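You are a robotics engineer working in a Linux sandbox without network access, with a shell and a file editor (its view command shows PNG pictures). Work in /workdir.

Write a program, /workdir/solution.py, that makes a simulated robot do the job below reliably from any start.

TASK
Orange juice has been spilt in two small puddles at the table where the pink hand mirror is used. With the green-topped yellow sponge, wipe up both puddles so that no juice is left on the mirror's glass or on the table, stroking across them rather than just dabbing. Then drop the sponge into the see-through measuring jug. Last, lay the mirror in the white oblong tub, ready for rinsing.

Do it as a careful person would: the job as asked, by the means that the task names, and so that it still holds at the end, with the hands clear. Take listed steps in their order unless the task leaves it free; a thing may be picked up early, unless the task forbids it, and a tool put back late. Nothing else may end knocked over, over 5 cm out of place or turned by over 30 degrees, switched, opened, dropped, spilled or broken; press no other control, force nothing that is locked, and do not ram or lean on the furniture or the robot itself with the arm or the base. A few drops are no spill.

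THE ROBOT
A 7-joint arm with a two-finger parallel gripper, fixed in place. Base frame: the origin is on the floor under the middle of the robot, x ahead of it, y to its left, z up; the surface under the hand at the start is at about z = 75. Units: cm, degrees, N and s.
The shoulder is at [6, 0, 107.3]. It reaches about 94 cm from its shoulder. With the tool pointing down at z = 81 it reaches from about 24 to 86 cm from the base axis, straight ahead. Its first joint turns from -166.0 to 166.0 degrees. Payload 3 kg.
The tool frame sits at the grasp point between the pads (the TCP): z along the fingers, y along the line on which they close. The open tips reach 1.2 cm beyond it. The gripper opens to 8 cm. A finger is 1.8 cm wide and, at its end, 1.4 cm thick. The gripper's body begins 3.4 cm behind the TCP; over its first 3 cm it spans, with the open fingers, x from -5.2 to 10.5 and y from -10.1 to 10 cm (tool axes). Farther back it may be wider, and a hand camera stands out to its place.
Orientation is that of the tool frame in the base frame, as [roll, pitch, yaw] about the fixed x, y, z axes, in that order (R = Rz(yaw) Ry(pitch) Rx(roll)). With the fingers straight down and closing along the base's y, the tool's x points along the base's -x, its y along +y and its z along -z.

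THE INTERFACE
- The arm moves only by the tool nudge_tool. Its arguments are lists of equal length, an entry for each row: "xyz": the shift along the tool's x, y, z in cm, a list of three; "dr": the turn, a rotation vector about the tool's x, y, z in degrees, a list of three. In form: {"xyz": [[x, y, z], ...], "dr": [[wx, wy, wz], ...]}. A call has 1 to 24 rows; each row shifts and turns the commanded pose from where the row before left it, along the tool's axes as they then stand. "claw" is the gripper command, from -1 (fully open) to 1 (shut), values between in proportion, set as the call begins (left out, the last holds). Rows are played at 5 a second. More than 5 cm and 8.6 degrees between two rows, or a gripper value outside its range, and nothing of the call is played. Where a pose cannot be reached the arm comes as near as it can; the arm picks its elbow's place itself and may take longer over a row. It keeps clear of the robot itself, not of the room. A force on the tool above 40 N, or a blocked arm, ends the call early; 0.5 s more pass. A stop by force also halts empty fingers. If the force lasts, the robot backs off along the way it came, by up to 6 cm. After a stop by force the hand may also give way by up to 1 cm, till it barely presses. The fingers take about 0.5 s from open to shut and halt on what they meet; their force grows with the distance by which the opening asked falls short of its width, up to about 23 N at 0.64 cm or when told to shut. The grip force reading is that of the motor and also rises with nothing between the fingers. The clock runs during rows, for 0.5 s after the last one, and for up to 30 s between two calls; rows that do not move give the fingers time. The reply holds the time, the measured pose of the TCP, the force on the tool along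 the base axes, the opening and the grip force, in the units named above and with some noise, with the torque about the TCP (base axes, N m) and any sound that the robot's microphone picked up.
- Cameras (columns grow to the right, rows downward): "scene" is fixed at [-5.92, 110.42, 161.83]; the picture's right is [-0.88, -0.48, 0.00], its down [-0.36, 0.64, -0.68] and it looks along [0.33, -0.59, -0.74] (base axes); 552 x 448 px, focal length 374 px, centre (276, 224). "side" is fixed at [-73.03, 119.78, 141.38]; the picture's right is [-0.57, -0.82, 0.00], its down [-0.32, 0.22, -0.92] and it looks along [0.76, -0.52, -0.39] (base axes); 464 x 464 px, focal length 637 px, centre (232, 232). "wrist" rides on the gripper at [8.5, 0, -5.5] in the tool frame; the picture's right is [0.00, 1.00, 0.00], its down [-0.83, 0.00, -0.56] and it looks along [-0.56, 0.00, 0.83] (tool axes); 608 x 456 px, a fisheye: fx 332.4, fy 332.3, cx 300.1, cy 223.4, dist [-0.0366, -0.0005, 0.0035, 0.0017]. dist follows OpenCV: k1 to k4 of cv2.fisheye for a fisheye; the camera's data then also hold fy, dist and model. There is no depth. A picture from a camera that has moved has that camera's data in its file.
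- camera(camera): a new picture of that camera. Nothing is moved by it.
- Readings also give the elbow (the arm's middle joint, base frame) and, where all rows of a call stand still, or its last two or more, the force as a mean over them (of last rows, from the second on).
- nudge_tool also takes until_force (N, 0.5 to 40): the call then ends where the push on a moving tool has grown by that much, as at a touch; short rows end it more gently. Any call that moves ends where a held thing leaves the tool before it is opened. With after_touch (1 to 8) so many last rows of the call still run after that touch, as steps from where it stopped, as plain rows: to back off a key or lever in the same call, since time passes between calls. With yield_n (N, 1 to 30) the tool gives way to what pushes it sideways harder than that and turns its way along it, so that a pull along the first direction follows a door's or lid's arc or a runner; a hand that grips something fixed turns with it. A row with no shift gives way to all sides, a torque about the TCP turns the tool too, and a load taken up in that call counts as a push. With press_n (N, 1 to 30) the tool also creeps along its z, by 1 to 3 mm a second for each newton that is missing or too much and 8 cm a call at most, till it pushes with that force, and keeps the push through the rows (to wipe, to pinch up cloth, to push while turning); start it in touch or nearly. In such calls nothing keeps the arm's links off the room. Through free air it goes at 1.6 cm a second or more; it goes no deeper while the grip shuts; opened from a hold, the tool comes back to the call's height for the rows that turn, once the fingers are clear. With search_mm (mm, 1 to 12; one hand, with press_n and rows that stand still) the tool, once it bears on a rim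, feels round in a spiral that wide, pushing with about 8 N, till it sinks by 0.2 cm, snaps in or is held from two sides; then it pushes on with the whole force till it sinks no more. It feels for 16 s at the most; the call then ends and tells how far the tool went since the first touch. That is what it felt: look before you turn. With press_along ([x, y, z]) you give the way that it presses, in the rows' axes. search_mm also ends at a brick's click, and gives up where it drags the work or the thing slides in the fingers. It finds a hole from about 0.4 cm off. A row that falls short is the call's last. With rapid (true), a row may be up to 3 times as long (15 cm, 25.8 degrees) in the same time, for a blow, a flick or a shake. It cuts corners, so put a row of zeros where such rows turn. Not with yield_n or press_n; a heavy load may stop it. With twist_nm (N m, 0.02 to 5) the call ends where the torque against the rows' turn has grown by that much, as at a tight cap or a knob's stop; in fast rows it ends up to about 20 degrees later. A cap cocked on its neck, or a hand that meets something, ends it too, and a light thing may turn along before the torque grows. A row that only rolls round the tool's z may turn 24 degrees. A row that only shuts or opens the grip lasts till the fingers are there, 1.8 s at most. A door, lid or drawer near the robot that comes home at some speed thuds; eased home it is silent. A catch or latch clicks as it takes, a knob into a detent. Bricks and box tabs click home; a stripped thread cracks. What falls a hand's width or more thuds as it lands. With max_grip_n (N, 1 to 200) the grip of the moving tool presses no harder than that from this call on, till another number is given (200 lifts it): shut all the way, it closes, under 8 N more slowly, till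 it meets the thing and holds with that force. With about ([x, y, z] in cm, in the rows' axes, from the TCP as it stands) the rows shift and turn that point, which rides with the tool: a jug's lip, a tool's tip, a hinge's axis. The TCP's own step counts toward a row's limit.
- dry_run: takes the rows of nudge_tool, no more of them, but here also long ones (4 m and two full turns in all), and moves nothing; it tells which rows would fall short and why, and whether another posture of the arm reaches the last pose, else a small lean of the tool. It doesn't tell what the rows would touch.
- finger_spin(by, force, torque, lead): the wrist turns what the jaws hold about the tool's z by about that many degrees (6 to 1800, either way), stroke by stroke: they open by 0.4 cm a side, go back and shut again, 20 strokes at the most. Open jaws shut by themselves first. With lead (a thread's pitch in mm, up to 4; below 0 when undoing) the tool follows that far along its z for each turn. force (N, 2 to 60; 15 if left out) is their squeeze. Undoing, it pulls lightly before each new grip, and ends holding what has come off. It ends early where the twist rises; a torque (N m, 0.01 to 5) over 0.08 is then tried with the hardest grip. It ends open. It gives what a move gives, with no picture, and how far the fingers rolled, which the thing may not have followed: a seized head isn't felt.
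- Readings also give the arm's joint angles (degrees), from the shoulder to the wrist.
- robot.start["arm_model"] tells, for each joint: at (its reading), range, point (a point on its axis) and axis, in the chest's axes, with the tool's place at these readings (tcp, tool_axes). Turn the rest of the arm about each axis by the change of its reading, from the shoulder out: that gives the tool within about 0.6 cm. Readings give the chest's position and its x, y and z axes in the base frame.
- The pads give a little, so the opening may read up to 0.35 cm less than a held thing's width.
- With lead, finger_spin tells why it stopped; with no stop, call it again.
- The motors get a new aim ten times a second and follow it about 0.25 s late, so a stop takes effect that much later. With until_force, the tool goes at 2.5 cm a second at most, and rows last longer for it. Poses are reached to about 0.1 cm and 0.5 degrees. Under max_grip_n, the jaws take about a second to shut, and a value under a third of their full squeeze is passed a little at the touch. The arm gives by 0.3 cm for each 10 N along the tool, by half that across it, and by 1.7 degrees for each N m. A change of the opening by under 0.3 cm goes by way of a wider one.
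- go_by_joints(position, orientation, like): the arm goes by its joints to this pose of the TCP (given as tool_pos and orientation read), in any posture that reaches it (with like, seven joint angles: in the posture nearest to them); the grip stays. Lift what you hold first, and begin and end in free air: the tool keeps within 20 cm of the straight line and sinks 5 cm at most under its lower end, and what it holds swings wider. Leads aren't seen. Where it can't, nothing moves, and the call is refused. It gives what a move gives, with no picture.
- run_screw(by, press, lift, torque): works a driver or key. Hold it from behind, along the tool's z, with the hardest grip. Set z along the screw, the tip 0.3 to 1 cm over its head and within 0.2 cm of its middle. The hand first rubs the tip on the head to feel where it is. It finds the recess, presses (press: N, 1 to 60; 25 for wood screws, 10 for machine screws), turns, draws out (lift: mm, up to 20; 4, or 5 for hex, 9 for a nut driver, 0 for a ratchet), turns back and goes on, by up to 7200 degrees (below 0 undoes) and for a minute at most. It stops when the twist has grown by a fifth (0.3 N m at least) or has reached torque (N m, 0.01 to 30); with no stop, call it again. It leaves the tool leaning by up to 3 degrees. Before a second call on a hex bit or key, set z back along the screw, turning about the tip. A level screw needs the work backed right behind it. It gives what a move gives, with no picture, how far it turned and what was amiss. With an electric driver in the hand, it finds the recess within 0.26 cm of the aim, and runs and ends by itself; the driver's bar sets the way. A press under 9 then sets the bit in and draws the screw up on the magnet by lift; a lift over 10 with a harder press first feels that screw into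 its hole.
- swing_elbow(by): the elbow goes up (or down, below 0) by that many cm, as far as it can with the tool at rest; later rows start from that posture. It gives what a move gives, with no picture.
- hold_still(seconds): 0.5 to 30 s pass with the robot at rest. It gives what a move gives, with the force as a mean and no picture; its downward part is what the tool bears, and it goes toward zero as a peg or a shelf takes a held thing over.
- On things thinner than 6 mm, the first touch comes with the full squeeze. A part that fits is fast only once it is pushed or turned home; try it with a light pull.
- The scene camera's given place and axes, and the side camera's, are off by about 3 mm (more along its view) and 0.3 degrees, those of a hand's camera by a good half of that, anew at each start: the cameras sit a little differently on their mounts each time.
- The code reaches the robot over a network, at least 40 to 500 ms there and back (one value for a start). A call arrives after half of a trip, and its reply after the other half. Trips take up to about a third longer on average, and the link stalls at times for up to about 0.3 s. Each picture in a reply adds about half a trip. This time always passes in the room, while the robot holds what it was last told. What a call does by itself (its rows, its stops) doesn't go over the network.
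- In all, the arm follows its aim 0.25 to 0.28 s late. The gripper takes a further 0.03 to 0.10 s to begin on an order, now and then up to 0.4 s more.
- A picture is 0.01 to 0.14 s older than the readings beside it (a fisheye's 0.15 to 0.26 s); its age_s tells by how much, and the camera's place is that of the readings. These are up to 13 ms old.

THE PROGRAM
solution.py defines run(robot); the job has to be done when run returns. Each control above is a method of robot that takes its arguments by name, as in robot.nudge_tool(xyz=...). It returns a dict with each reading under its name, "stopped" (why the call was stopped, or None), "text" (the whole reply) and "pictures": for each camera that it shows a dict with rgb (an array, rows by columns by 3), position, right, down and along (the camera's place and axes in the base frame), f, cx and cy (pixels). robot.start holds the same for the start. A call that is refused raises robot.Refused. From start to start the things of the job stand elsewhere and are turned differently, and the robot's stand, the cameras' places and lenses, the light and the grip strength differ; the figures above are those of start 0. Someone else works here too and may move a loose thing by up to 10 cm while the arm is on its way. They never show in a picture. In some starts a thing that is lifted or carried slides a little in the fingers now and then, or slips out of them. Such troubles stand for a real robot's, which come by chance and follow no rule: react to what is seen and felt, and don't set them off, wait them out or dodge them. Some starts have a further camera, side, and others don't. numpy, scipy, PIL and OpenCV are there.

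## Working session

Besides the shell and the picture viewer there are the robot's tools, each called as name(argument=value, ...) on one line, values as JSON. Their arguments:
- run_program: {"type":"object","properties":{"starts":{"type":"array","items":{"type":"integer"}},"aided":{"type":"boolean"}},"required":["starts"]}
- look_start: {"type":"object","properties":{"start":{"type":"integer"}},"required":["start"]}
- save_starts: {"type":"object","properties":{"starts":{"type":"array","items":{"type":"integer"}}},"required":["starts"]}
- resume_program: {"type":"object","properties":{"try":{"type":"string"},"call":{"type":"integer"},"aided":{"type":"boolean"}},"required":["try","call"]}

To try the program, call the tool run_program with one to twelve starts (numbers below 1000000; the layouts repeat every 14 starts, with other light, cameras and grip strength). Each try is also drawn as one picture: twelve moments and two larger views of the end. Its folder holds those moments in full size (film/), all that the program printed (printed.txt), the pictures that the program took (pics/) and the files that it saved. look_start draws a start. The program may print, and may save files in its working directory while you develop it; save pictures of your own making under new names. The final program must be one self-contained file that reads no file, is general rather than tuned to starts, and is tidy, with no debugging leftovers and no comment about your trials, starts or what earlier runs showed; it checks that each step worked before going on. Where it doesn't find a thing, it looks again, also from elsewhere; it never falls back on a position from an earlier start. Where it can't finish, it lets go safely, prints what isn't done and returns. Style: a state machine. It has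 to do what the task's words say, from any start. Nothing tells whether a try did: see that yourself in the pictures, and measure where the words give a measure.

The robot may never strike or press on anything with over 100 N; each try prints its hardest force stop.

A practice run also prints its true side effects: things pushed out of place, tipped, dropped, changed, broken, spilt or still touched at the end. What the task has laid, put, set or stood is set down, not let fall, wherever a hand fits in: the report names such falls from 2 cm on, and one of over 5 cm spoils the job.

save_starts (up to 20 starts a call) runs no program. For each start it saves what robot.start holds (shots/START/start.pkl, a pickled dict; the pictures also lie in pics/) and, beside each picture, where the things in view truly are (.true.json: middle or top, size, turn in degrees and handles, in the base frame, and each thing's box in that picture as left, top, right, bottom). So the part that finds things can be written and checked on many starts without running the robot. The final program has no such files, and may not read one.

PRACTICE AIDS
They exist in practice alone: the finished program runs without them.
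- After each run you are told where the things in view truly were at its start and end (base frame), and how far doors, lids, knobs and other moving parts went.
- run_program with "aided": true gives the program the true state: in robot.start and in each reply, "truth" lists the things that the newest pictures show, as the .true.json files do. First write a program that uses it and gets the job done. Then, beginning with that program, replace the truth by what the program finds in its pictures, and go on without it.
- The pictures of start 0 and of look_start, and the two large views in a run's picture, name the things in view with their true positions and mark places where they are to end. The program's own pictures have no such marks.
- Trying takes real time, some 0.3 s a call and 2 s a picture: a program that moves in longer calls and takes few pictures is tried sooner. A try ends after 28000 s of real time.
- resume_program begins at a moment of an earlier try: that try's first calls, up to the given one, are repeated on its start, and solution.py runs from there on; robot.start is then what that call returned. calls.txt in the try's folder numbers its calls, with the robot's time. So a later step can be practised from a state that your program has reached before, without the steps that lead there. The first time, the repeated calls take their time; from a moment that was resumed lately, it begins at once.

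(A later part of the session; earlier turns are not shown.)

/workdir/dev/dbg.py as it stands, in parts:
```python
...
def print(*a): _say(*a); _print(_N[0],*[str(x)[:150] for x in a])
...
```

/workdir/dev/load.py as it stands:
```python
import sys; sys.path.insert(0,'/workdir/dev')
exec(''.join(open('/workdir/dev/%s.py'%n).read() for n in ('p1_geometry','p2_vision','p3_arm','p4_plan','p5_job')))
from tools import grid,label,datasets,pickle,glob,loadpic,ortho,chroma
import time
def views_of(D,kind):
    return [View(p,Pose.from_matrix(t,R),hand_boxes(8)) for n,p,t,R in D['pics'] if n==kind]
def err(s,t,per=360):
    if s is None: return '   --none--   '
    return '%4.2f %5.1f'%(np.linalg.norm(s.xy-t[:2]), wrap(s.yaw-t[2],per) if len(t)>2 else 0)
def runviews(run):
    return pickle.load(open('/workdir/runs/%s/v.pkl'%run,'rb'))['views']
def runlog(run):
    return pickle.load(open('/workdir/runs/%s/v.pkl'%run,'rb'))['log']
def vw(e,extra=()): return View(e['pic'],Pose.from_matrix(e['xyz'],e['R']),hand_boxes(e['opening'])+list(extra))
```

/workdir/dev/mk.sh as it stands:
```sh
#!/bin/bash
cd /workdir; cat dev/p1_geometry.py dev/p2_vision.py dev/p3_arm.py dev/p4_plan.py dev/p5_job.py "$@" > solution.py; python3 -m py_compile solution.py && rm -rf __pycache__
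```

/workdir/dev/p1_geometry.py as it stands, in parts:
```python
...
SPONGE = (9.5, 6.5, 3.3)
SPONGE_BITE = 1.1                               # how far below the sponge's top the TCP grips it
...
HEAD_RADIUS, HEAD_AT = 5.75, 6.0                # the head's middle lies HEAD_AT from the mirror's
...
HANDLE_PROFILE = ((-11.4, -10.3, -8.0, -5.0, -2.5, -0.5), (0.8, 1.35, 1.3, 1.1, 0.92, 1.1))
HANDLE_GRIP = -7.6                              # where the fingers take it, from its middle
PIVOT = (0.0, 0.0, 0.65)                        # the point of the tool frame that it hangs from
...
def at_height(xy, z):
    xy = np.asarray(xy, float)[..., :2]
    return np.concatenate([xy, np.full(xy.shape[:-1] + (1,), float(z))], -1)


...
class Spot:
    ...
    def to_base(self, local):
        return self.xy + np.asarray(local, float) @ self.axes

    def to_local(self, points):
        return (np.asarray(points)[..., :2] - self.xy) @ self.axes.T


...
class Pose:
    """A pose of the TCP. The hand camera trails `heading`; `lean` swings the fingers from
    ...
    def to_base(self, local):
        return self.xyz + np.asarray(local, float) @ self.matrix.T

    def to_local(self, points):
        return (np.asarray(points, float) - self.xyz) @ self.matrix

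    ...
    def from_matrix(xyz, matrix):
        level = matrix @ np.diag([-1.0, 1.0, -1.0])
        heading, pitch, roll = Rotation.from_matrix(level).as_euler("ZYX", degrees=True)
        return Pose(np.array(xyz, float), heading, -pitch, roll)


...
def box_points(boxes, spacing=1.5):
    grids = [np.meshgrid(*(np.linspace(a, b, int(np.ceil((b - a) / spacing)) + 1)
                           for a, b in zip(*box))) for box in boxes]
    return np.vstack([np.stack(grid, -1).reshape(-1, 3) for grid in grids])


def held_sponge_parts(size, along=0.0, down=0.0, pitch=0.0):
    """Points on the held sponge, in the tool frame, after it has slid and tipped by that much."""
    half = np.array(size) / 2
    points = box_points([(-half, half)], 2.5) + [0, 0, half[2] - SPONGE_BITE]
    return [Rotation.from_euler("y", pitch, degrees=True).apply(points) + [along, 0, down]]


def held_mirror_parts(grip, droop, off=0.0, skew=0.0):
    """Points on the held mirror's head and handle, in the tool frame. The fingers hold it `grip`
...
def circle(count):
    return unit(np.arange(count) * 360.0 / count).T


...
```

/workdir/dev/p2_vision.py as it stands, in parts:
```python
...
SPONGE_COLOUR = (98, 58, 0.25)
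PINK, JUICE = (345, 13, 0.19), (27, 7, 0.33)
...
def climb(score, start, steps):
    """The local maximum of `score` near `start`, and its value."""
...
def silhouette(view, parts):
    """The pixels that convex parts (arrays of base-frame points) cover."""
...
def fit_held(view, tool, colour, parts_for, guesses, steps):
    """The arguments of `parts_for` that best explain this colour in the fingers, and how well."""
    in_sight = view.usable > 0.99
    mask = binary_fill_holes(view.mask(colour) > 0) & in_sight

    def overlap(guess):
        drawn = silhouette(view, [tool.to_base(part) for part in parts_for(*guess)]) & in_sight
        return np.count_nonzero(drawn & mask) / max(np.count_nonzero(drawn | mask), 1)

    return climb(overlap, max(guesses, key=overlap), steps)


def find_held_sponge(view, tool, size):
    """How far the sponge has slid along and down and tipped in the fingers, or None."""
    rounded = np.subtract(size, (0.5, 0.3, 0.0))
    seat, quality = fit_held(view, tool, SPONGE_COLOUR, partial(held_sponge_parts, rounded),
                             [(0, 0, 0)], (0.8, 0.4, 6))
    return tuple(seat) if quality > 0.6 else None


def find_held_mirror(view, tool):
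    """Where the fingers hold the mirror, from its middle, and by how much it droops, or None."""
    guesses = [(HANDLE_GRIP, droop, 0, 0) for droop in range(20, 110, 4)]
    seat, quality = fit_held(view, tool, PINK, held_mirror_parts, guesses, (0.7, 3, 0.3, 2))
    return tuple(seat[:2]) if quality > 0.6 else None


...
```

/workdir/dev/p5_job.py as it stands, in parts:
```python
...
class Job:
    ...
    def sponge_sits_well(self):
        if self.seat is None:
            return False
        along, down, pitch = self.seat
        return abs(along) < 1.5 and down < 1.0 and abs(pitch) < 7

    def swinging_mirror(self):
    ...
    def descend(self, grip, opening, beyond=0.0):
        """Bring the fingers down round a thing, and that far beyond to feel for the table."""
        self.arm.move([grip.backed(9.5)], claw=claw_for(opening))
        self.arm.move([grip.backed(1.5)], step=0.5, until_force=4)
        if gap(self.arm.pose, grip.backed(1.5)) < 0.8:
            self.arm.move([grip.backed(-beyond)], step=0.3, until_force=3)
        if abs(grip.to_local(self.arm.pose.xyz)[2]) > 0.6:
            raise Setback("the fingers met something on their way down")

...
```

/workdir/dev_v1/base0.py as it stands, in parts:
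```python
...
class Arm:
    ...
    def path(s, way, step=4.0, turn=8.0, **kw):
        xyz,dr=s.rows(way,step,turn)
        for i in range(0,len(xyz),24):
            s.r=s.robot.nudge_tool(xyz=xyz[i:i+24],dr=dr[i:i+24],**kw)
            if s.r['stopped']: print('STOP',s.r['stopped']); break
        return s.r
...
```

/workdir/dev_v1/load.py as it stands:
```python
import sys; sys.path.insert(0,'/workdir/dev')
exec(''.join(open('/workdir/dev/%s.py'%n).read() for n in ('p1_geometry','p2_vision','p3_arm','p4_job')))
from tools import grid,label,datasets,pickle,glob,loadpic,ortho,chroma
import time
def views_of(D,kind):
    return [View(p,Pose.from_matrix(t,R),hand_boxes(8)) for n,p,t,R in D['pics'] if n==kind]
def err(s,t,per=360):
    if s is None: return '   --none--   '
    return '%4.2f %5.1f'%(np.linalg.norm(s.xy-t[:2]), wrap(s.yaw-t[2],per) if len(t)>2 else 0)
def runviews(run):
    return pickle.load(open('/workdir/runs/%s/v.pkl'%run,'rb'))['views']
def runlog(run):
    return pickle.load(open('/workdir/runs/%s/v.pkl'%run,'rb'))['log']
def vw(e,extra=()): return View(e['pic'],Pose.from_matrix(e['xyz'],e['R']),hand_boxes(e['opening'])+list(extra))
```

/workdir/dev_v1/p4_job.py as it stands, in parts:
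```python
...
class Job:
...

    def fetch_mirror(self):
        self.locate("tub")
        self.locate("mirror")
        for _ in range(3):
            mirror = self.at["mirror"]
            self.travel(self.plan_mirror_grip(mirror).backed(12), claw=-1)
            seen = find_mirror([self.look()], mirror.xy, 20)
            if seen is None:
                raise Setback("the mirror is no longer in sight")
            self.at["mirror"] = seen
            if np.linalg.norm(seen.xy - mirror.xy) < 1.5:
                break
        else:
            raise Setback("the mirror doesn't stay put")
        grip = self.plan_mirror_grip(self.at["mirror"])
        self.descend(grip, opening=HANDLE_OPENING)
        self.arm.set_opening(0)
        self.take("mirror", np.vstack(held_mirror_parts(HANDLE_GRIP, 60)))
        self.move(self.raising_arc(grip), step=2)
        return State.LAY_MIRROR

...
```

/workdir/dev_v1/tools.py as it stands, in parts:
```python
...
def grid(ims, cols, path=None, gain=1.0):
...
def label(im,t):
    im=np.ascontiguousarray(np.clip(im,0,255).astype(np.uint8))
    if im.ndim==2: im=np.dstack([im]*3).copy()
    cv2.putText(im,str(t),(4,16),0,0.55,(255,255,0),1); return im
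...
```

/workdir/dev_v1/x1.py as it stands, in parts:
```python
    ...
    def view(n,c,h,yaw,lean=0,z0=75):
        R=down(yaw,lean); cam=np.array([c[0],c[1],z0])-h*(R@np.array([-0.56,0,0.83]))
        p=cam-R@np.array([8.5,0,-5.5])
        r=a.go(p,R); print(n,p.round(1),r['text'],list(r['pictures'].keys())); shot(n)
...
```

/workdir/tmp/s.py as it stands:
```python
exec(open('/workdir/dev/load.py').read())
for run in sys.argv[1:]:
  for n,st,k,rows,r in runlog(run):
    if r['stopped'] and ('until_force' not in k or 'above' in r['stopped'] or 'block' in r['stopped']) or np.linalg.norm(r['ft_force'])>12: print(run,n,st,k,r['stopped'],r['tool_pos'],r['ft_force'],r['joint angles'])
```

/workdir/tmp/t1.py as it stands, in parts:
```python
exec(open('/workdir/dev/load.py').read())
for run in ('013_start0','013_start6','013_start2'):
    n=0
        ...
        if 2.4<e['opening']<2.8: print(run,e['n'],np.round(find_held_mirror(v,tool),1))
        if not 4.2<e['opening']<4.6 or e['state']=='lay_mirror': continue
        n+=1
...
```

```bash
cd /workdir; cat > tmp/t5.py <<'E'
exec(open('/workdir/dev/load.py').read())
import os
def fit2(view, tool, size, w):
    in_sight = (view.usable > 0.99)
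    mask = binary_fill_holes(view.mask(SPONGE_COLOUR) > 0)
    in_sight &= mask | (view.hsv[...,2] > 0.1)
    mask &= in_sight
    rounded = np.subtract(size, (0.5, 0.3, 0.0))
    def overlap(guess):
        drawn = silhouette(view, [tool.to_base(part) for part in held_sponge_parts(rounded,*guess)]) & in_sight
        return np.count_nonzero(drawn & mask) / max(np.count_nonzero(drawn | mask), 1)-w*abs(guess[2])
    s,q=climb(overlap,(0,0,0),(0.8,0.4,6))
    return np.round([*s,q*10],1).tolist()
for run in ['018_start%d'%k for k in (2,6,9,13)]+['015_start2','015_start12','013_start2','014_start2','014_start8','014_start10','014_start12']:
    try: V=[e for e in runviews(run) if 4.2<e['opening']<4.9 and e['state'] not in('lay_mirror','fetch_mirror')]
    except Exception: continue
    for e in V:
        v=vw(e); tool=Pose.from_matrix(e['xyz'],e['R'])
        T={o['name']:o for o in e['truth']}
        f=fit2(v,tool,SPONGE,0)
        if abs(f[2])>4.5 or f[3]<9: print(run,e['n'],e['state'],f,[fit2(v,tool,SPONGE,d) for d in (0.001,0.002)],np.round(tool.to_local(T['sponge']['centre']),1) if 'sponge' in T else '')
E
OMP_NUM_THREADS=1 python3 tmp/t5.py; sed -n 1,25p runs/018_start2/log.txt | cut -c1-150
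```

```text
018_start2 129 wipe_glass [-0.3, 0.6, -4.6, 9.4] [[-0.4, 0.7, -1.1, 9.4], [-0.3, 0.5, -0.0, 9.4]] [-0.5 -0.   0.7]
018_start2 133 wipe_table [-0.3, 0.5, -4.7, 9.4] [[-0.4, 0.7, -0.6, 9.4], [-0.4, 0.7, -0.0, 9.4]] [-0.5 -0.   0.7]
018_start6 128 drop_sponge [-0.3, 0.6, -6.9, 8.9] [[-0.4, 0.7, -4.1, 8.9], [-0.4, 0.8, -3.3, 8.8]] [-0.3 -0.   0.7]
018_start9 171 drop_sponge [-0.3, 1.1, 9.3, 9.7] [[-0.2, 0.6, 0.3, 9.6], [-0.2, 0.5, -0.1, 9.6]] [-0.5 -0.   0.8]
018_start9 194 drop_sponge [-0.2, 0.8, 8.3, 9.7] [[-0.2, 0.5, 4.2, 9.6], [-0.1, 0.3, 0.1, 9.6]] [-0.4 -0.   0.6]
018_start9 217 drop_sponge [-0.2, 0.7, 8.4, 9.7] [[-0.2, 0.6, 5.4, 9.6], [-0.1, 0.4, 2.2, 9.6]] [-0.4 -0.   0.7]
018_start9 240 drop_sponge [-0.2, 0.6, 4.8, 9.6] [[-0.1, 0.4, 0.6, 9.6], [-0.1, 0.4, 0.6, 9.6]] [-0.4 -0.1  0.7]
018_start9 263 drop_sponge [-0.2, 0.7, 8.1, 9.7] [[-0.2, 0.5, 3.7, 9.6], [-0.1, 0.4, 1.5, 9.6]] [-0.4  0.   0.7]
018_start9 286 drop_sponge [-0.2, 0.8, 7.0, 9.7] [[-0.3, 0.7, 5.8, 9.6], [-0.2, 0.5, 1.3, 9.6]] [-0.5  0.   0.7]
018_start9 309 drop_sponge [-0.1, 0.7, 7.8, 9.7] [[-0.1, 0.5, 4.2, 9.6], [-0.1, 0.4, 3.0, 9.6]] [-0.4 -0.   0.7]
018_start9 332 drop_sponge [-0.1, 0.9, 8.5, 9.7] [[-0.1, 0.6, 1.7, 9.6], [-0.1, 0.5, 1.0, 9.6]] [-0.4 -0.   0.7]
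018_start13 167 drop_sponge [-0.1, 0.6, 4.9, 9.7] [[-0.1, 0.4, 1.6, 9.6], [-0.1, 0.4, 0.4, 9.6]] [0.  0.  0.7]
018_start13 229 drop_sponge [-0.0, 0.5, 5.6, 9.6] [[0.0, 0.3, 1.5, 9.6], [0.0, 0.3, 0.8, 9.6]] [ 0.  -0.   0.6]
013_start2 34 wipe_glass [-2.8, 2.7, -14.5, 9.3] [[-2.8, 2.6, -12.0, 9.2], [-2.8, 2.5, -8.8, 9.1]] [-2.5 -0.1  1.9]
013_start2 37 wipe_glass [-2.9, 2.7, -14.1, 9.3] [[-2.9, 2.4, -10.3, 9.2], [-2.9, 2.4, -9.1, 9.1]] [-2.5 -0.1  1.9]
013_start2 52 wipe_glass [-2.8, 2.7, -16.0, 9.2] [[-2.7, 2.3, -9.6, 9.1], [-2.7, 2.3, -8.3, 9.0]] [-2.5 -0.1  1.8]
013_start2 55 wipe_glass [-3.1, 2.8, -16.1, 9.3] [[-3.0, 2.5, -11.0, 9.2], [-2.9, 2.4, -8.1, 9.1]] [-2.6 -0.1  1.9]
013_start2 70 wipe_glass [-2.9, 2.7, -16.3, 9.3] [[-2.8, 2.4, -10.4, 9.2], [-2.8, 2.4, -9.2, 9.1]] [-2.5 -0.1  1.9]
013_start2 73 wipe_glass [-2.7, 2.4, -15.6, 9.3] [[-2.9, 2.5, -11.0, 9.2], [-2.8, 2.5, -8.8, 9.1]] [-2.5 -0.1  1.9]
013_start2 76 wipe_glass [-2.8, 2.5, -15.2, 9.3] [[-2.8, 2.4, -10.5, 9.1], [-2.9, 2.4, -8.8, 9.0]] [-2.5 -0.1  1.9]
013_start2 91 wipe_glass [-2.9, 2.8, -15.8, 9.2] [[-2.8, 2.4, -10.1, 9.1], [-2.8, 2.3, -5.9, 9.0]] [-2.6 -0.2  1.9]
013_start2 94 wipe_glass [-3.0, 2.7, -16.6, 9.3] [[-3.0, 2.6, -10.7, 9.2], [-2.8, 2.4, -8.3, 9.1]] [-2.6 -0.2  1.9]
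013_start2 97 wipe_glass [-3.0, 2.7, -15.9, 9.3] [[-2.9, 2.5, -11.3, 9.2], [-3.0, 2.5, -8.2, 9.1]] [-2.6 -0.1  1.9]
013_start2 112 wipe_glass [-2.8, 2.6, -13.6, 9.1] [[-2.8, 2.6, -11.1, 9.0], [-2.8, 2.5, -8.5, 8.9]] [-2.6 -0.1  1.9]
013_start2 115 wipe_glass [-2.9, 2.7, -15.6, 9.3] [[-2.9, 2.6, -12.5, 9.2], [-3.0, 2.6, -10.2, 9.1]] [-2.5 -0.1  2. ]
013_start2 130 wipe_glass [-2.9, 2.6, -13.7, 9.3] [[-2.9, 2.6, -11.3, 9.2], [-2.9, 2.5, -8.9, 9.0]] [-2.6 -0.1  2. ]
013_start2 133 wipe_glass [-3.1, 2.8, -15.5, 9.3] [[-3.0, 2.7, -10.9, 9.1], [-3.0, 2.6, -9.1, 9.0]] [-2.6 -0.1  2. ]
013_start2 136 wipe_glass [-3.0, 2.7, -14.4, 9.1] [[-2.9, 2.6, -12.5, 9.0], [-3.1, 2.6, -9.0, 8.9]] [-2.6 -0.2  1.9]
013_start2 152 wipe_glass [-3.1, 2.9, -15.3, 9.2] [[-2.9, 2.6, -10.9, 9.0], [-3.0, 2.6, -7.1, 8.9]] [-2.6 -0.1  2. ]
013_start2 155 wipe_glass [-3.1, 2.9, -16.2, 9.1] [[-3.0, 2.7, -11.8, 9.0], [-3.0, 2.6, -9.9, 8.9]] [-2.6 -0.1  2. ]
013_start2 158 wipe_glass [-3.1, 2.9, -15.6, 9.1] [[-3.0, 2.7, -12.7, 9.0], [-3.1, 2.8, -8.4, 8.8]] [-2.6 -0.1  2. ]
013_start2 173 wipe_glass [-2.9, 2.7, -14.8, 9.3] [[-2.9, 2.6, -10.6, 9.2], [-2.9, 2.6, -9.7, 9.1]] [-2.7 -0.1  2. ]
013_start2 176 wipe_glass [-3.0, 2.8, -19.4, 9.1] [[-3.0, 2.6, -11.0, 9.0], [-3.0, 2.6, -9.3, 8.9]] [-2.6 -0.1  1.9]
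013_start2 179 wipe_glass [-3.1, 2.8, -14.4, 9.1] [[-3.1, 2.7, -11.7, 9.0], [-3.1, 2.7, -10.3, 8.9]] [-2.6 -0.1  1.9]
013_start2 194 wipe_glass [-3.0, 2.9, -14.4, 9.2] [[-2.9, 2.7, -9.2, 9.1], [-3.0, 2.6, -7.8, 9.0]] [-2.7 -0.1  2. ]
013_start2 197 wipe_glass [-3.2, 2.9, -15.4, 9.0] [[-3.2, 2.8, -12.8, 8.9], [-3.1, 2.6, -8.1, 8.8]] [-2.7 -0.1  2. ]
013_start2 200 wipe_glass [-3.0, 2.8, -15.7, 9.2] [[-3.0, 2.7, -11.9, 9.1], [-3.0, 2.6, -9.3, 9.0]] [-2.6 -0.1  2. ]
013_start2 203 wipe_glass [-3.2, 3.0, -14.3, 9.1] [[-3.1, 2.8, -10.8, 9.0], [-3.2, 2.7, -8.4, 8.9]] [-2.7 -0.1  2. ]
013_start2 206 wipe_glass [-3.2, 2.9, -14.5, 9.2] [[-3.1, 2.6, -9.8, 9.1], [-3.3, 2.7, -7.3, 9.0]] [-2.7 -0.1  2. ]
013_start2 209 wipe_glass [-3.2, 2.8, -15.1, 9.2] [[-3.0, 2.6, -11.0, 9.1], [-3.2, 2.7, -9.2, 9.0]] [-2.7 -0.1  2. ]
013_start2 212 wipe_glass [-3.1, 2.8, -13.7, 9.2] [[-3.1, 2.6, -8.4, 9.1], [-2.9, 2.4, -6.3, 9.0]] [-2.7 -0.1  2. ]
013_start2 216 wipe_glass [-3.4, 2.9, -15.2, 9.2] [[-3.4, 2.8, -11.9, 9.1], [-3.4, 2.8, -8.1, 9.0]] [-2.7 -0.1  2. ]
013_start2 219 wipe_glass [-3.2, 2.9, -14.8, 9.2] [[-3.1, 2.7, -11.1, 9.1], [-3.2, 2.6, -8.4, 9.0]] [-2.7 -0.1  1.9]
013_start2 222 wipe_glass [-2.7, 2.3, -22.5, 9.2] [[-3.0, 2.6, -9.7, 9.1], [-3.2, 2.7, -8.7, 9.1]] [-2.8 -0.1  1.9]
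013_start2 225 wipe_glass [-3.2, 2.8, -12.4, 9.2] [[-3.2, 2.7, -11.7, 9.1], [-3.0, 2.5, -7.8, 9.0]] [-2.7 -0.1  1.9]
013_start2 228 wipe_glass [-3.2, 2.9, -14.2, 9.1] [[-3.3, 2.9, -13.6, 9.0], [-3.2, 2.8, -10.8, 8.9]] [-2.7 -0.1  2. ]
013_start2 231 wipe_glass [-3.1, 2.8, -13.6, 9.1] [[-3.3, 2.9, -11.6, 9.0], [-3.3, 2.9, -11.6, 8.9]] [-2.8 -0.1  2. ]
013_start2 234 wipe_glass [-3.2, 2.9, -13.8, 9.3] [[-3.3, 2.9, -12.2, 9.2], [-3.3, 2.9, -11.6, 9.0]] [-2.7 -0.   2. ]
013_start2 237 wipe_glass [-3.0, 2.7, -19.4, 9.3] [[-3.1, 2.7, -13.2, 9.2], [-3.3, 2.9, -10.4, 9.1]] [-2.8 -0.   2. ]
013_start2 240 wipe_glass [-3.2, 2.8, -14.8, 9.3] [[-3.3, 2.7, -11.8, 9.2], [-3.3, 2.8, -9.7, 9.1]] [-2.7 -0.1  2. ]
013_start2 243 wipe_glass [-3.3, 2.9, -14.0, 9.2] [[-3.3, 2.8, -11.0, 9.1], [-3.3, 2.8, -9.6, 9.0]] [-2.7 -0.   2. ]
013_start2 246 wipe_glass [-3.2, 2.8, -13.7, 9.3] [[-3.2, 2.7, -11.8, 9.2], [-3.2, 2.7, -10.1, 9.0]] [-2.8 -0.   2. ]
013_start2 249 wipe_glass [-3.3, 2.8, -12.6, 9.2] [[-3.4, 2.8, -9.7, 9.1], [-3.3, 2.7, -8.3, 9.0]] [-2.8 -0.1  2. ]
013_start2 252 wipe_glass [-3.5, 3.0, -15.9, 9.2] [[-3.3, 2.7, -11.1, 9.1], [-3.4, 2.6, -7.9, 9.0]] [-2.8 -0.1  2. ]
013_start2 255 wipe_glass [-3.4, 2.9, -14.4, 9.2] [[-3.4, 2.7, -11.5, 9.1], [-3.3, 2.4, -4.0, 9.0]] [-2.7 -0.1  2. ]
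013_start2 258 wipe_glass [-3.4, 2.8, -13.8, 9.2] [[-3.4, 2.7, -10.0, 9.1], [-3.2, 2.3, -3.9, 9.0]] [-2.8 -0.2  2. ]
013_start2 261 wipe_glass [-3.4, 2.9, -12.1, 9.2] [[-3.2, 2.7, -12.3, 9.1], [-3.3, 2.7, -8.7, 9.0]] [-2.8 -0.1  2. ]
013_start2 264 wipe_glass [-3.5, 3.0, -13.8, 9.3] [[-3.4, 2.8, -10.4, 9.1], [-3.3, 2.6, -7.7, 9.0]] [-2.9 -0.1  1.9]
013_start2 267 wipe_glass [-3.3, 2.9, -12.7, 9.2] [[-3.4, 2.9, -11.3, 9.1], [-3.3, 2.9, -10.4, 8.9]] [-2.8 -0.1  2. ]
013_start2 270 wipe_glass [-3.4, 3.0, -14.5, 9.1] [[-3.4, 3.0, -13.3, 9.0], [-3.5, 3.0, -11.8, 8.9]] [-2.8 -0.1  1.9]
013_start2 273 wipe_glass [-3.3, 2.9, -14.8, 9.3] [[-3.4, 3.0, -12.4, 9.2], [-3.4, 3.0, -12.6, 9.0]] [-2.7 -0.1  1.9]
013_start2 276 wipe_glass [-3.5, 3.0, -14.5, 9.2] [[-3.4, 2.8, -11.5, 9.0], [-3.3, 2.8, -9.2, 8.9]] [-2.8 -0.1  2. ]
013_start2 279 wipe_glass [-3.3, 2.8, -14.8, 9.3] [[-3.3, 2.7, -12.1, 9.2], [-3.4, 2.7, -10.0, 9.1]] [-2.8 -0.1  2. ]
013_start2 282 wipe_glass [-3.4, 2.8, -13.0, 9.2] [[-3.3, 2.8, -11.8, 9.1], [-3.4, 2.8, -9.2, 9.0]] [-2.8 -0.1  2. ]
013_start2 285 wipe_glass [-3.4, 2.9, -15.3, 9.2] [[-3.4, 2.8, -10.7, 9.1], [-3.2, 2.5, -5.8, 9.0]] [-2.8 -0.1  2. ]
013_start2 288 wipe_glass [-3.3, 2.9, -17.2, 9.2] [[-3.3, 2.8, -10.6, 9.1], [-3.3, 2.7, -10.5, 9.0]] [-2.9 -0.1  1.9]
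013_start2 291 wipe_glass [-3.4, 2.9, -12.7, 9.2] [[-3.3, 2.8, -11.2, 9.1], [-3.3, 2.8, -9.3, 9.0]] [-2.8 -0.1  2. ]
013_start2 295 wipe_glass [-3.5, 2.9, -14.7, 9.2] [[-3.4, 2.8, -11.4, 9.1], [-3.3, 2.3, -2.5, 9.0]] [-2.9 -0.2  1.9]
013_start2 298 wipe_glass [-3.6, 3.0, -15.3, 9.3] [[-3.5, 2.8, -10.8, 9.2], [-3.3, 2.4, -4.4, 9.0]] [-2.9 -0.1  2. ]
013_start2 301 wipe_glass [-3.4, 2.9, -14.3, 9.3] [[-3.3, 2.8, -12.7, 9.1], [-3.4, 2.6, -4.9, 9.0]] [-2.9 -0.1  1.9]
013_start2 304 wipe_glass [-3.5, 3.0, -13.9, 9.3] [[-3.5, 2.9, -10.2, 9.1], [-3.5, 2.9, -10.8, 9.0]] [-2.9 -0.1  2. ]
013_start2 307 wipe_glass [-3.6, 3.0, -14.0, 9.3] [[-3.6, 2.9, -10.0, 9.1], [-3.5, 2.8, -9.1, 9.0]] [-2.9 -0.1  1.9]
013_start2 310 wipe_glass [-3.4, 3.0, -15.8, 9.2] [[-3.4, 2.9, -13.3, 9.0], [-3.5, 3.0, -12.6, 8.9]] [-2.8 -0.   1.9]
013_start2 313 wipe_glass [-3.6, 3.0, -14.4, 9.3] [[-3.6, 3.0, -12.5, 9.1], [-3.5, 2.9, -8.2, 8.9]] [-2.9 -0.1  2. ]
013_start2 316 wipe_glass [-3.6, 3.0, -14.4, 8.9] [[-3.5, 3.0, -14.7, 8.8], [-3.6, 3.0, -12.4, 8.6]] [-2.9 -0.   2. ]
013_start2 319 wipe_glass [-3.5, 2.9, -15.6, 9.0] [[-3.6, 2.9, -13.4, 8.8], [-3.5, 2.8, -8.5, 8.7]] [-2.9 -0.1  2. ]
013_start2 322 wipe_glass [-3.5, 3.0, -15.0, 9.1] [[-3.6, 3.0, -15.4, 8.9], [-3.6, 2.9, -8.3, 8.7]] [-2.9 -0.1  2. ]
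013_start2 325 wipe_glass [-3.5, 2.9, -17.4, 9.3] [[-3.5, 2.8, -12.5, 9.2], [-3.5, 2.7, -10.4, 9.0]] [-2.9 -0.   1.9]
013_start2 328 wipe_glass [-3.6, 2.9, -14.6, 9.1] [[-3.6, 2.9, -12.6, 9.0], [-3.5, 2.5, -6.7, 8.8]] [-2.9 -0.1  1.9]
013_start2 331 wipe_glass [-3.6, 2.9, -15.9, 9.3] [[-3.3, 2.1, -0.7, 9.0], [-3.3, 2.2, -2.1, 9.0]] [-3.  -0.1  2. ]
013_start2 334 wipe_glass [-3.7, 3.0, -14.9, 9.3] [[-3.8, 2.9, -12.7, 9.1], [-3.2, 2.0, -0.8, 9.0]] [-3.  -0.1  1.9]
013_start2 337 wipe_glass [-3.8, 3.0, -14.3, 9.3] [[-3.4, 2.2, -3.9, 9.1], [-3.2, 2.0, -1.9, 9.1]] [-2.9 -0.1  1.9]
013_start2 340 wipe_glass [-3.7, 3.0, -15.8, 9.2] [[-3.6, 2.9, -11.8, 9.1], [-3.4, 2.4, -5.4, 9.0]] [-2.9 -0.1  1.9]
013_start2 343 wipe_glass [-3.6, 3.0, -15.1, 9.3] [[-3.6, 2.9, -12.0, 9.1], [-3.4, 2.4, -3.6, 9.0]] [-2.9 -0.1  1.9]
013_start2 346 wipe_glass [-3.7, 3.0, -16.8, 9.3] [[-3.6, 2.8, -11.6, 9.1], [-3.2, 2.1, -3.0, 9.0]] [-3.  -0.1  1.9]
013_start2 349 wipe_glass [-3.6, 2.9, -15.2, 9.3] [[-3.7, 3.0, -13.5, 9.1], [-3.2, 2.2, -2.7, 9.0]] [-3.  -0.1  1.9]
013_start2 352 wipe_glass [-3.7, 2.9, -15.1, 9.3] [[-3.6, 2.9, -13.8, 9.1], [-3.3, 2.3, -4.5, 9.0]] [-3.  -0.1  1.9]
   0 >> survey t=0
  25    found {'sponge': ([57.1, 13.5], 90), 'mirror': ([41.9, 34.6], 270), 'jug': ([40.1, -18.3], 0), 'tub': ([77.0, 19.8], 43), 'puddle': ([40.0, 14
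  25 >> fetch_sponge t=18
  33    located tub [77.2, 19.7] 42 ()
  37    located sponge [57.2, 13.5] 91 (9.5, 6.5, 3.3)
  38    grip [57.1, 11.5, 78.1] h91 l0 r-12 [0.7, 13.3]
  42    grip [57.3, 11.4, 78.1] h90 l0 r-12 [0.7, 13.3]
  47 >> rest_sponge t=56
  47 rest None
  52 >> fetch_sponge t=64
  60    located tub [77.1, 19.6] 42 ()
  64    located sponge [55.5, 15.0] 47 (9.5, 6.5, 3.3)
  65    grip [55.5, 15.0, 77.2] h47 l0 r0 [1.9, 15.8]
  69    grip [55.6, 14.9, 77.2] h47 l0 r0 [1.9, 15.8]
  74 >> wipe_glass t=88
  78    seat [-0.3, 0.7, -1.7] 4.4 6.1
  79    strokes [44.8, 25.1, 79.2] h38 l0 r0 [39.2, 32.1, 79.2]
  91 >> wipe_glass t=116
  95    seat [-0.3, 0.7, -1.4] 4.4 6.5
  96    strokes [44.8, 25.1, 79.2] h38 l0 r0 [39.2, 32.1, 79.2]
 108 >> wipe_glass t=144
 112    seat [-0.4, 0.7, -2.9] 4.4 6.5
 113    strokes [44.9, 25.1, 79.3] h38 l0 r0 [39.3, 32.1, 79.3]
 125 >> wipe_glass t=171
 129    seat [-0.3, 0.6, -4.7] 4.4 6.3
```

```bash
cd /workdir; python3 - <<'E'
import re
def sub(f,a,b):
    s=open(f).read(); assert s.count(a)==1,(f,a,s.count(a)); open(f,'w').write(s.replace(a,b))
sub('dev/p1_geometry.py','''def held_sponge_parts(size, along=0.0, down=0.0, pitch=0.0):
    """Points on the held sponge, in the tool frame, after it has slid and tipped by that much."""
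    half = np.array(size) / 2
    points = box_points([(-half, half)], 2.5) + [0, 0, half[2] - SPONGE_BITE]
    return [Rotation.from_euler("y", pitch, degrees=True).apply(points) + [along, 0, down]]
''','''def held_sponge_parts(size, along=0.0, down=0.0):
    """Points on the held sponge, in the tool frame, after it has slid by that much."""
    half = np.array(size) / 2
    return [box_points([(-half, half)], 2.5) + [along, 0, half[2] - SPONGE_BITE + down]]
''')
sub('dev/p2_vision.py','''    in_sight = view.usable > 0.99
    mask = binary_fill_holes(view.mask(colour) > 0) & in_sight
''','''    mask = binary_fill_holes(view.mask(colour) > 0)
    in_sight = (view.usable > 0.99) & (mask | (view.hsv[..., 2] > 0.1))     # the dark tells nothing
    mask &= in_sight
''')
sub('dev/p2_vision.py','''slid along and down and tipped in the fingers''','''slid along and down in the fingers''')
sub('dev/p2_vision.py','''[(0, 0, 0)], (0.8, 0.4, 6))''','''[(0, 0)], (0.8, 0.4))''')
sub('dev/p5_job.py','''        if self.seat is None:
            return False
        along, down, pitch = self.seat
        return abs(along) < 1.5 and down < 1.0 and abs(pitch) < 7
''','''        along, down = self.seat or (np.inf, np.inf)
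        return abs(along) < 1.5 and -0.4 < down < 1.1
''')
sub('dev/p5_job.py','''step=0.3, until_force=3)''','''step=0.15, until_force=3)''')
E
cat > tmp/t5.py <<'E'
exec(open('/workdir/dev/load.py').read())
for run in ['018_start%d'%k for k in (0,1,2,6,9,11,13)]:
    V=[e for e in runviews(run) if 4.2<e['opening']<4.9 and e['state'] not in('lay_mirror','fetch_mirror')]
    S=np.array([find_held_sponge(vw(e),Pose.from_matrix(e['xyz'],e['R']),SPONGE) or (9,9) for e in V])
    print(run,S.min(0).round(1),S.max(0).round(1))
    for e in runviews(run):
        if 2.3<e['opening']<2.9:
            tool=Pose.from_matrix(e['xyz'],e['R']); T={o['name']:o for o in e['truth']}
            print('   mirror',e['n'],np.round(find_held_mirror(vw(e),tool) or 0,1),np.round(tool.to_local(T['hand mirror']['centre']),1),T['hand mirror'].get('tilt'))
E
OMP_NUM_THREADS=1 python3 tmp/t5.py
```

```text
018_start0 [ 0.2 -0. ] [0.4 0.1]
   mirror 174 [-7.8 72.6] [-1.6  0.   8.1] 74
018_start1 [-0.1  0.2] [0.2 0.4]
   mirror 164 [-8.5 82.5] [-0.4  0.   8.8] 83
018_start2 [-0.6  0.4] [-0.3  0.7]
   mirror 197 [-10.3  68.7] [-2.6  0.   8.6] 69
018_start6 [-0.6  0.3] [-0.2  1. ]
   mirror 160 [-8.8 87.1] [0.1 0.  8.9] 86
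018_start9 [-0.2  0.3] [0.1 0.6]
   mirror 464 [-7.7 24.2] [-3.2  0.   8.3] 66
018_start11 [-0.2  0.3] [0.2 0.8]
   mirror 192 [-8.3 71.8] [-1.9  0.   8. ] 73
018_start13 [-0.2  0.2] [0.1 0.5]
   mirror 474 [-9.1 83. ] [-0.5  0.2  9.1] 83
```

```bash
cd /workdir; cat > tmp/t6.py <<'E'
exec(open('/workdir/dev/load.py').read())
ims=[]
for run in ['018_start%d'%k for k in (0,1,2,6,9,11,13)]:
    for e in runviews(run):
        if 2.3<e['opening']<2.9:
            tool=Pose.from_matrix(e['xyz'],e['R']); v=vw(e)
            guesses = [(HANDLE_GRIP, droop, 0, 0) for droop in range(20, 110, 4)]
            seat,q=fit_held(v, tool, PINK, held_mirror_parts, guesses, (0.7, 3, 0.3, 2))
            im=np.clip(e['pic']['rgb']*(120/e['pic']['rgb'].mean()),0,255).astype(np.uint8).copy()
            for m,c in ((silhouette(v,[tool.to_base(p) for p in held_mirror_parts(*seat)]),(0,255,0)),(v.mask(PINK)>0,(0,0,255)),(v.usable>0.99,(255,255,0))):
                cv2.drawContours(im,cv2.findContours(m.astype(np.uint8),cv2.RETR_LIST,cv2.CHAIN_APPROX_NONE)[0],-1,c,1)
            ims.append(label(cv2.resize(im,None,fx=0.8,fy=0.8,interpolation=cv2.INTER_AREA),'%s %s %.2f'%(run[4:],np.round(seat,1),q)))
grid(ims,4,'/workdir/tmp/a.png')
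E
OMP_NUM_THREADS=1 python3 tmp/t6.py
```

```text
(no output)
```

View /workdir/tmp/a.png

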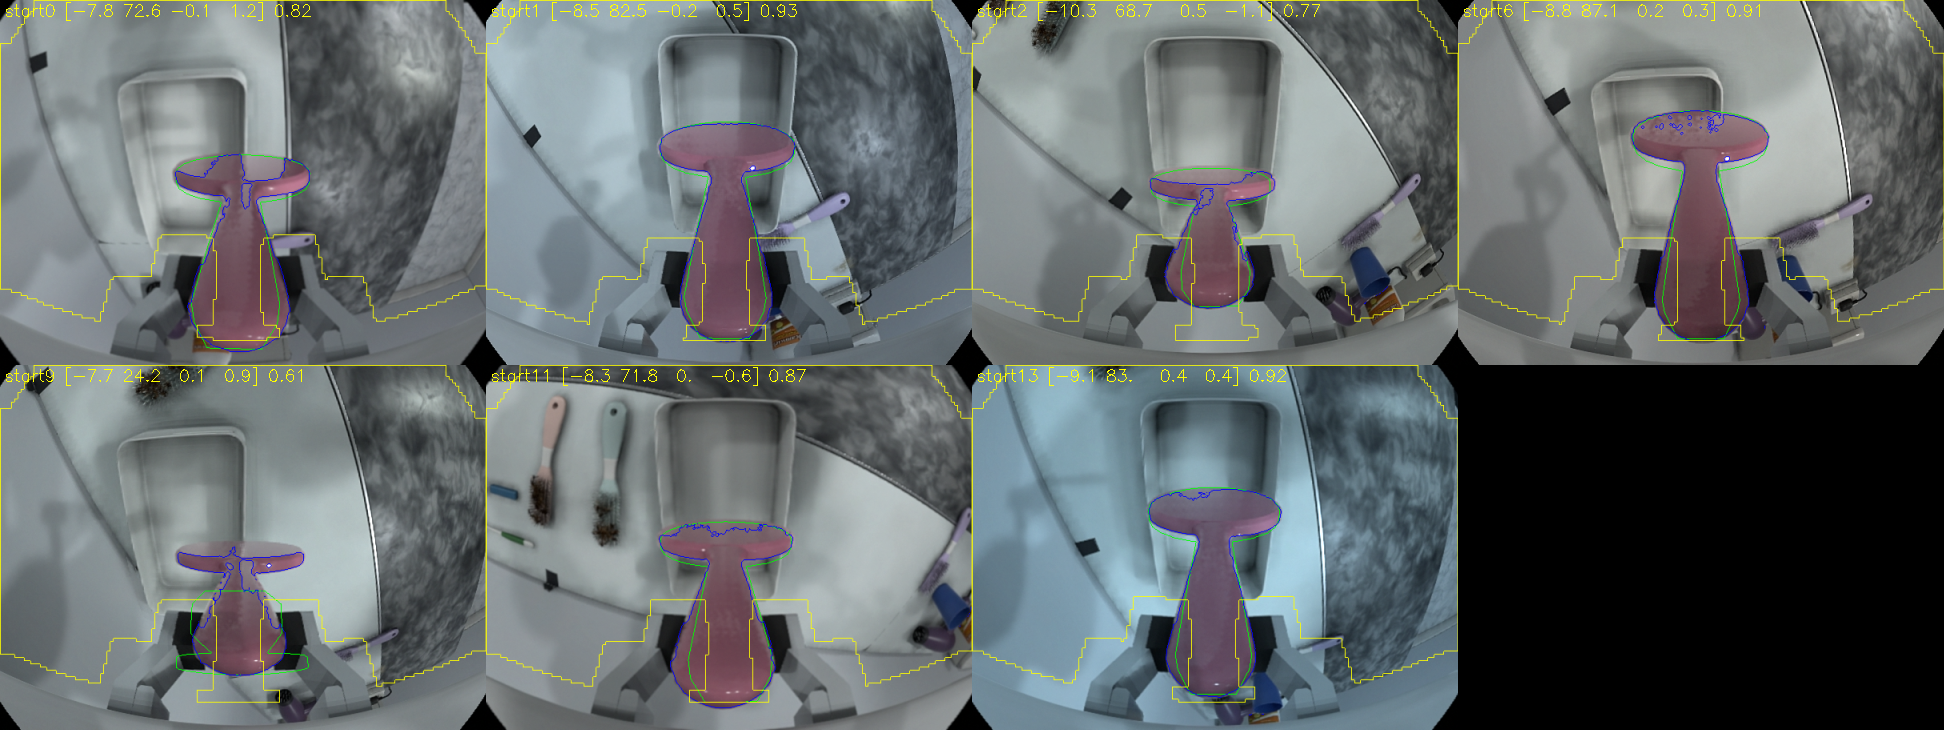

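```bash
cd /workdir; cat > tmp/t7.py <<'E'
exec(open('/workdir/dev/load.py').read())
import os
D=[]
for d in sorted(glob.glob('/workdir/runs/01[3-8]*')):
    run=os.path.basename(d)
    try: V=runviews(run)
    except Exception: continue
    for e in V:
        T={o['name']:o for o in e.get('truth') or []}
        if 2.3<e['opening']<2.9 and 'hand mirror' in T and 'R' in e:
            c=Pose.from_matrix(e['xyz'],e['R']).to_local(T['hand mirror']['centre'])-PIVOT
            if np.linalg.norm(c)<13: D.append((run,e,-np.hypot(c[0],c[2]),np.degrees(np.arctan2(c[2],-c[0]))))
pickle.dump(D,open('/workdir/tmp/held.pkl','wb')); print(len(D))
print([(r[2:],round(g,1),round(d)) for r,e,g,d in D])
E
OMP_NUM_THREADS=1 python3 tmp/t7.py
cat > tmp/t8.py <<'E'
exec(open('/workdir/dev/load.py').read())
D=pickle.load(open('/workdir/tmp/held.pkl','rb'))
ims=[]
for run,e,g,d in sorted(D,key=lambda x:x[3])[:12]:
    v=vw(e); h,s,val=cv2.split(v.hsv)
    red=(v.rgb[...,0]-v.rgb[...,1])/(v.rgb.mean(2)+8)
    im=np.clip(red*600+40,0,255).astype(np.uint8)[100:456,130:480]
    ims.append(label(np.dstack([im]*3),'%s %.1f %.0f'%(run,g,d)))
grid(ims,6,'/workdir/tmp/a.png')
E
OMP_NUM_THREADS=1 python3 tmp/t8.py
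```

```text
17
[('3_start0', np.float64(-8.3), 71), ('3_start0', np.float64(-8.4), 72), ('3_start0', np.float64(-8.3), 71), ('3_start0', np.float64(-8.3), 71), ('3_start0', np.float64(-8.4), 76), ('3_start6', np.float64(-9.2), 89), ('3_start6', np.float64(-9.7), 93), ('3_start6', np.float64(-9.7), 93), ('3_start6', np.float64(-9.7), 93), ('3_start6', np.float64(-9.7), 93), ('8_start0', np.float64(-7.6), 78), ('8_start1', np.float64(-8.1), 87), ('8_start11', np.float64(-7.6), 76), ('8_start13', np.float64(-8.5), 87), ('8_start2', np.float64(-8.4), 72), ('8_start6', np.float64(-8.3), 90), ('8_start9', np.float64(-8.3), 68)]
```

View /workdir/tmp/a.png

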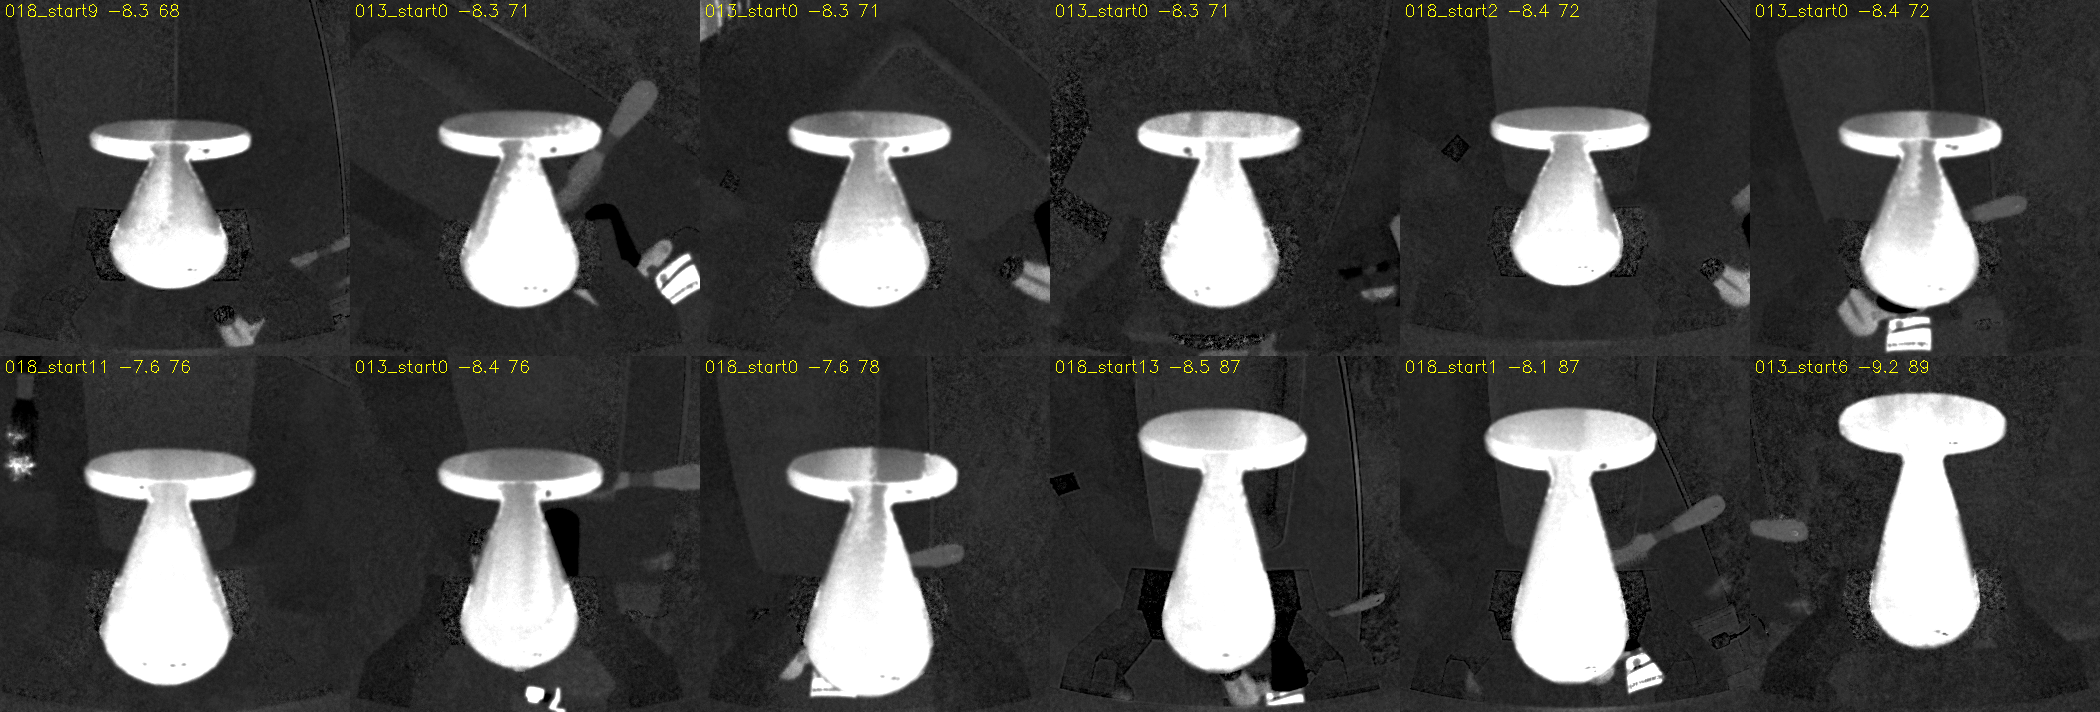

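```bash
cd /workdir; cat > tmp/t9.py <<'E'
exec(open('/workdir/dev/load.py').read())
D=pickle.load(open('/workdir/tmp/held.pkl','rb'))
D=[d for i,d in enumerate(D) if i in (0,4,5,6) or i>9]
def model(prof,hr,ht,zt):
    def parts(grip, droop, off=0.0, skew=0.0):
        along,width=prof
        o1=[HEAD_AT,0]+hr*circle(24); o2=np.transpose([along + along, width + tuple(-w for w in width)])
        turn = Rotation.from_euler("YZ", [180 + droop, skew], degrees=True)
        return [turn.apply(np.vstack([at_height(o - [grip, 0], off + z) for z in (-t, t)])) + PIVOT for o,t in ((o1,ht),(o2,zt))]
    return parts
P2=((-11.7,-11.3,-10.3,-8.0,-5.0,-2.5,0.5),(0.5,1.0,1.4,1.35,1.15,0.95,0.95))
ims=[]
for name,col,m in (('old',PINK,held_mirror_parts),('pale',(345,25,0.09),held_mirror_parts),('pale2',(345,25,0.11),model(P2,5.75,0.45,0.45)),('pale3',(345,25,0.11),model(P2,5.65,0.4,0.5)),('pale4',(345,25,0.11),model(HANDLE_PROFILE,5.65,0.35,0.55))):
    out=[]
    for run,e,g,d in D:
        tool=Pose.from_matrix(e['xyz'],e['R']); v=vw(e)
        guesses = [(HANDLE_GRIP, droop, 0, 0) for droop in range(40, 110, 4)]
        seat,q=fit_held(v, tool, col, m, guesses, (0.7, 3, 0.3, 2))
        out.append((seat[0]-g,seat[1]-d,q,seat[2]))
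        if name=='pale2':
            im=np.clip(e['pic']['rgb']*(120/e['pic']['rgb'].mean()),0,255).astype(np.uint8).copy()
            for mm,c in ((silhouette(v,[tool.to_base(p) for p in m(*seat)]),(0,255,0)),(v.mask(col)>0,(0,0,255))):
                cv2.drawContours(im,cv2.findContours(mm.astype(np.uint8),cv2.RETR_LIST,cv2.CHAIN_APPROX_NONE)[0],-1,c,1)
            ims.append(label(im[100:,130:480].copy(),'%s'%(run[4:])))
    out=np.array(out); print(name,out[:,0].round(1),out[:,1].round(0),out[:,2].min().round(2),out[:,2].mean().round(3))
grid(ims,6,'/workdir/tmp/a.png')
E
OMP_NUM_THREADS=1 python3 tmp/t9.py
```

```text
old [-0.4 -0.3 -0.2 -0.7 -0.2 -0.4 -0.7 -0.6 -1.9 -0.5 -2. ] [-4. -7. -5. -2. -5. -5. -4. -4. -3. -3. -4.] 0.73 0.863
pale [-0.9 -0.3  0.  -0.  -0.  -0.1 -0.2 -0.4 -2.   0.  -1.5] [-2. -3. -5. -5. -5. -5. -4. -4. -1. -6. -2.] 0.91 0.946
pale2 [-0.9 -0.4 -0.4 -0.5 -0.3 -0.4 -0.2 -0.8 -2.3 -0.3 -1.3] [-3. -4. -4. -4. -5. -6. -5. -4. -2. -5. -3.] 0.88 0.948
pale3 [-0.8 -1.1 -0.5 -0.5  0.1 -0.5 -0.7 -0.8 -1.6 -0.3 -1.3] [-3. -2. -4. -4. -5. -5. -2. -4. -3. -5. -3.] 0.89 0.947
pale4 [-1.1 -0.5 -0.2 -0.8  0.3 -0.4  0.4 -0.6 -2.1 -0.1 -1.1] [-2. -3. -4. -0. -5. -3. -4. -3. -1. -5. -3.] 0.89 0.939
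```

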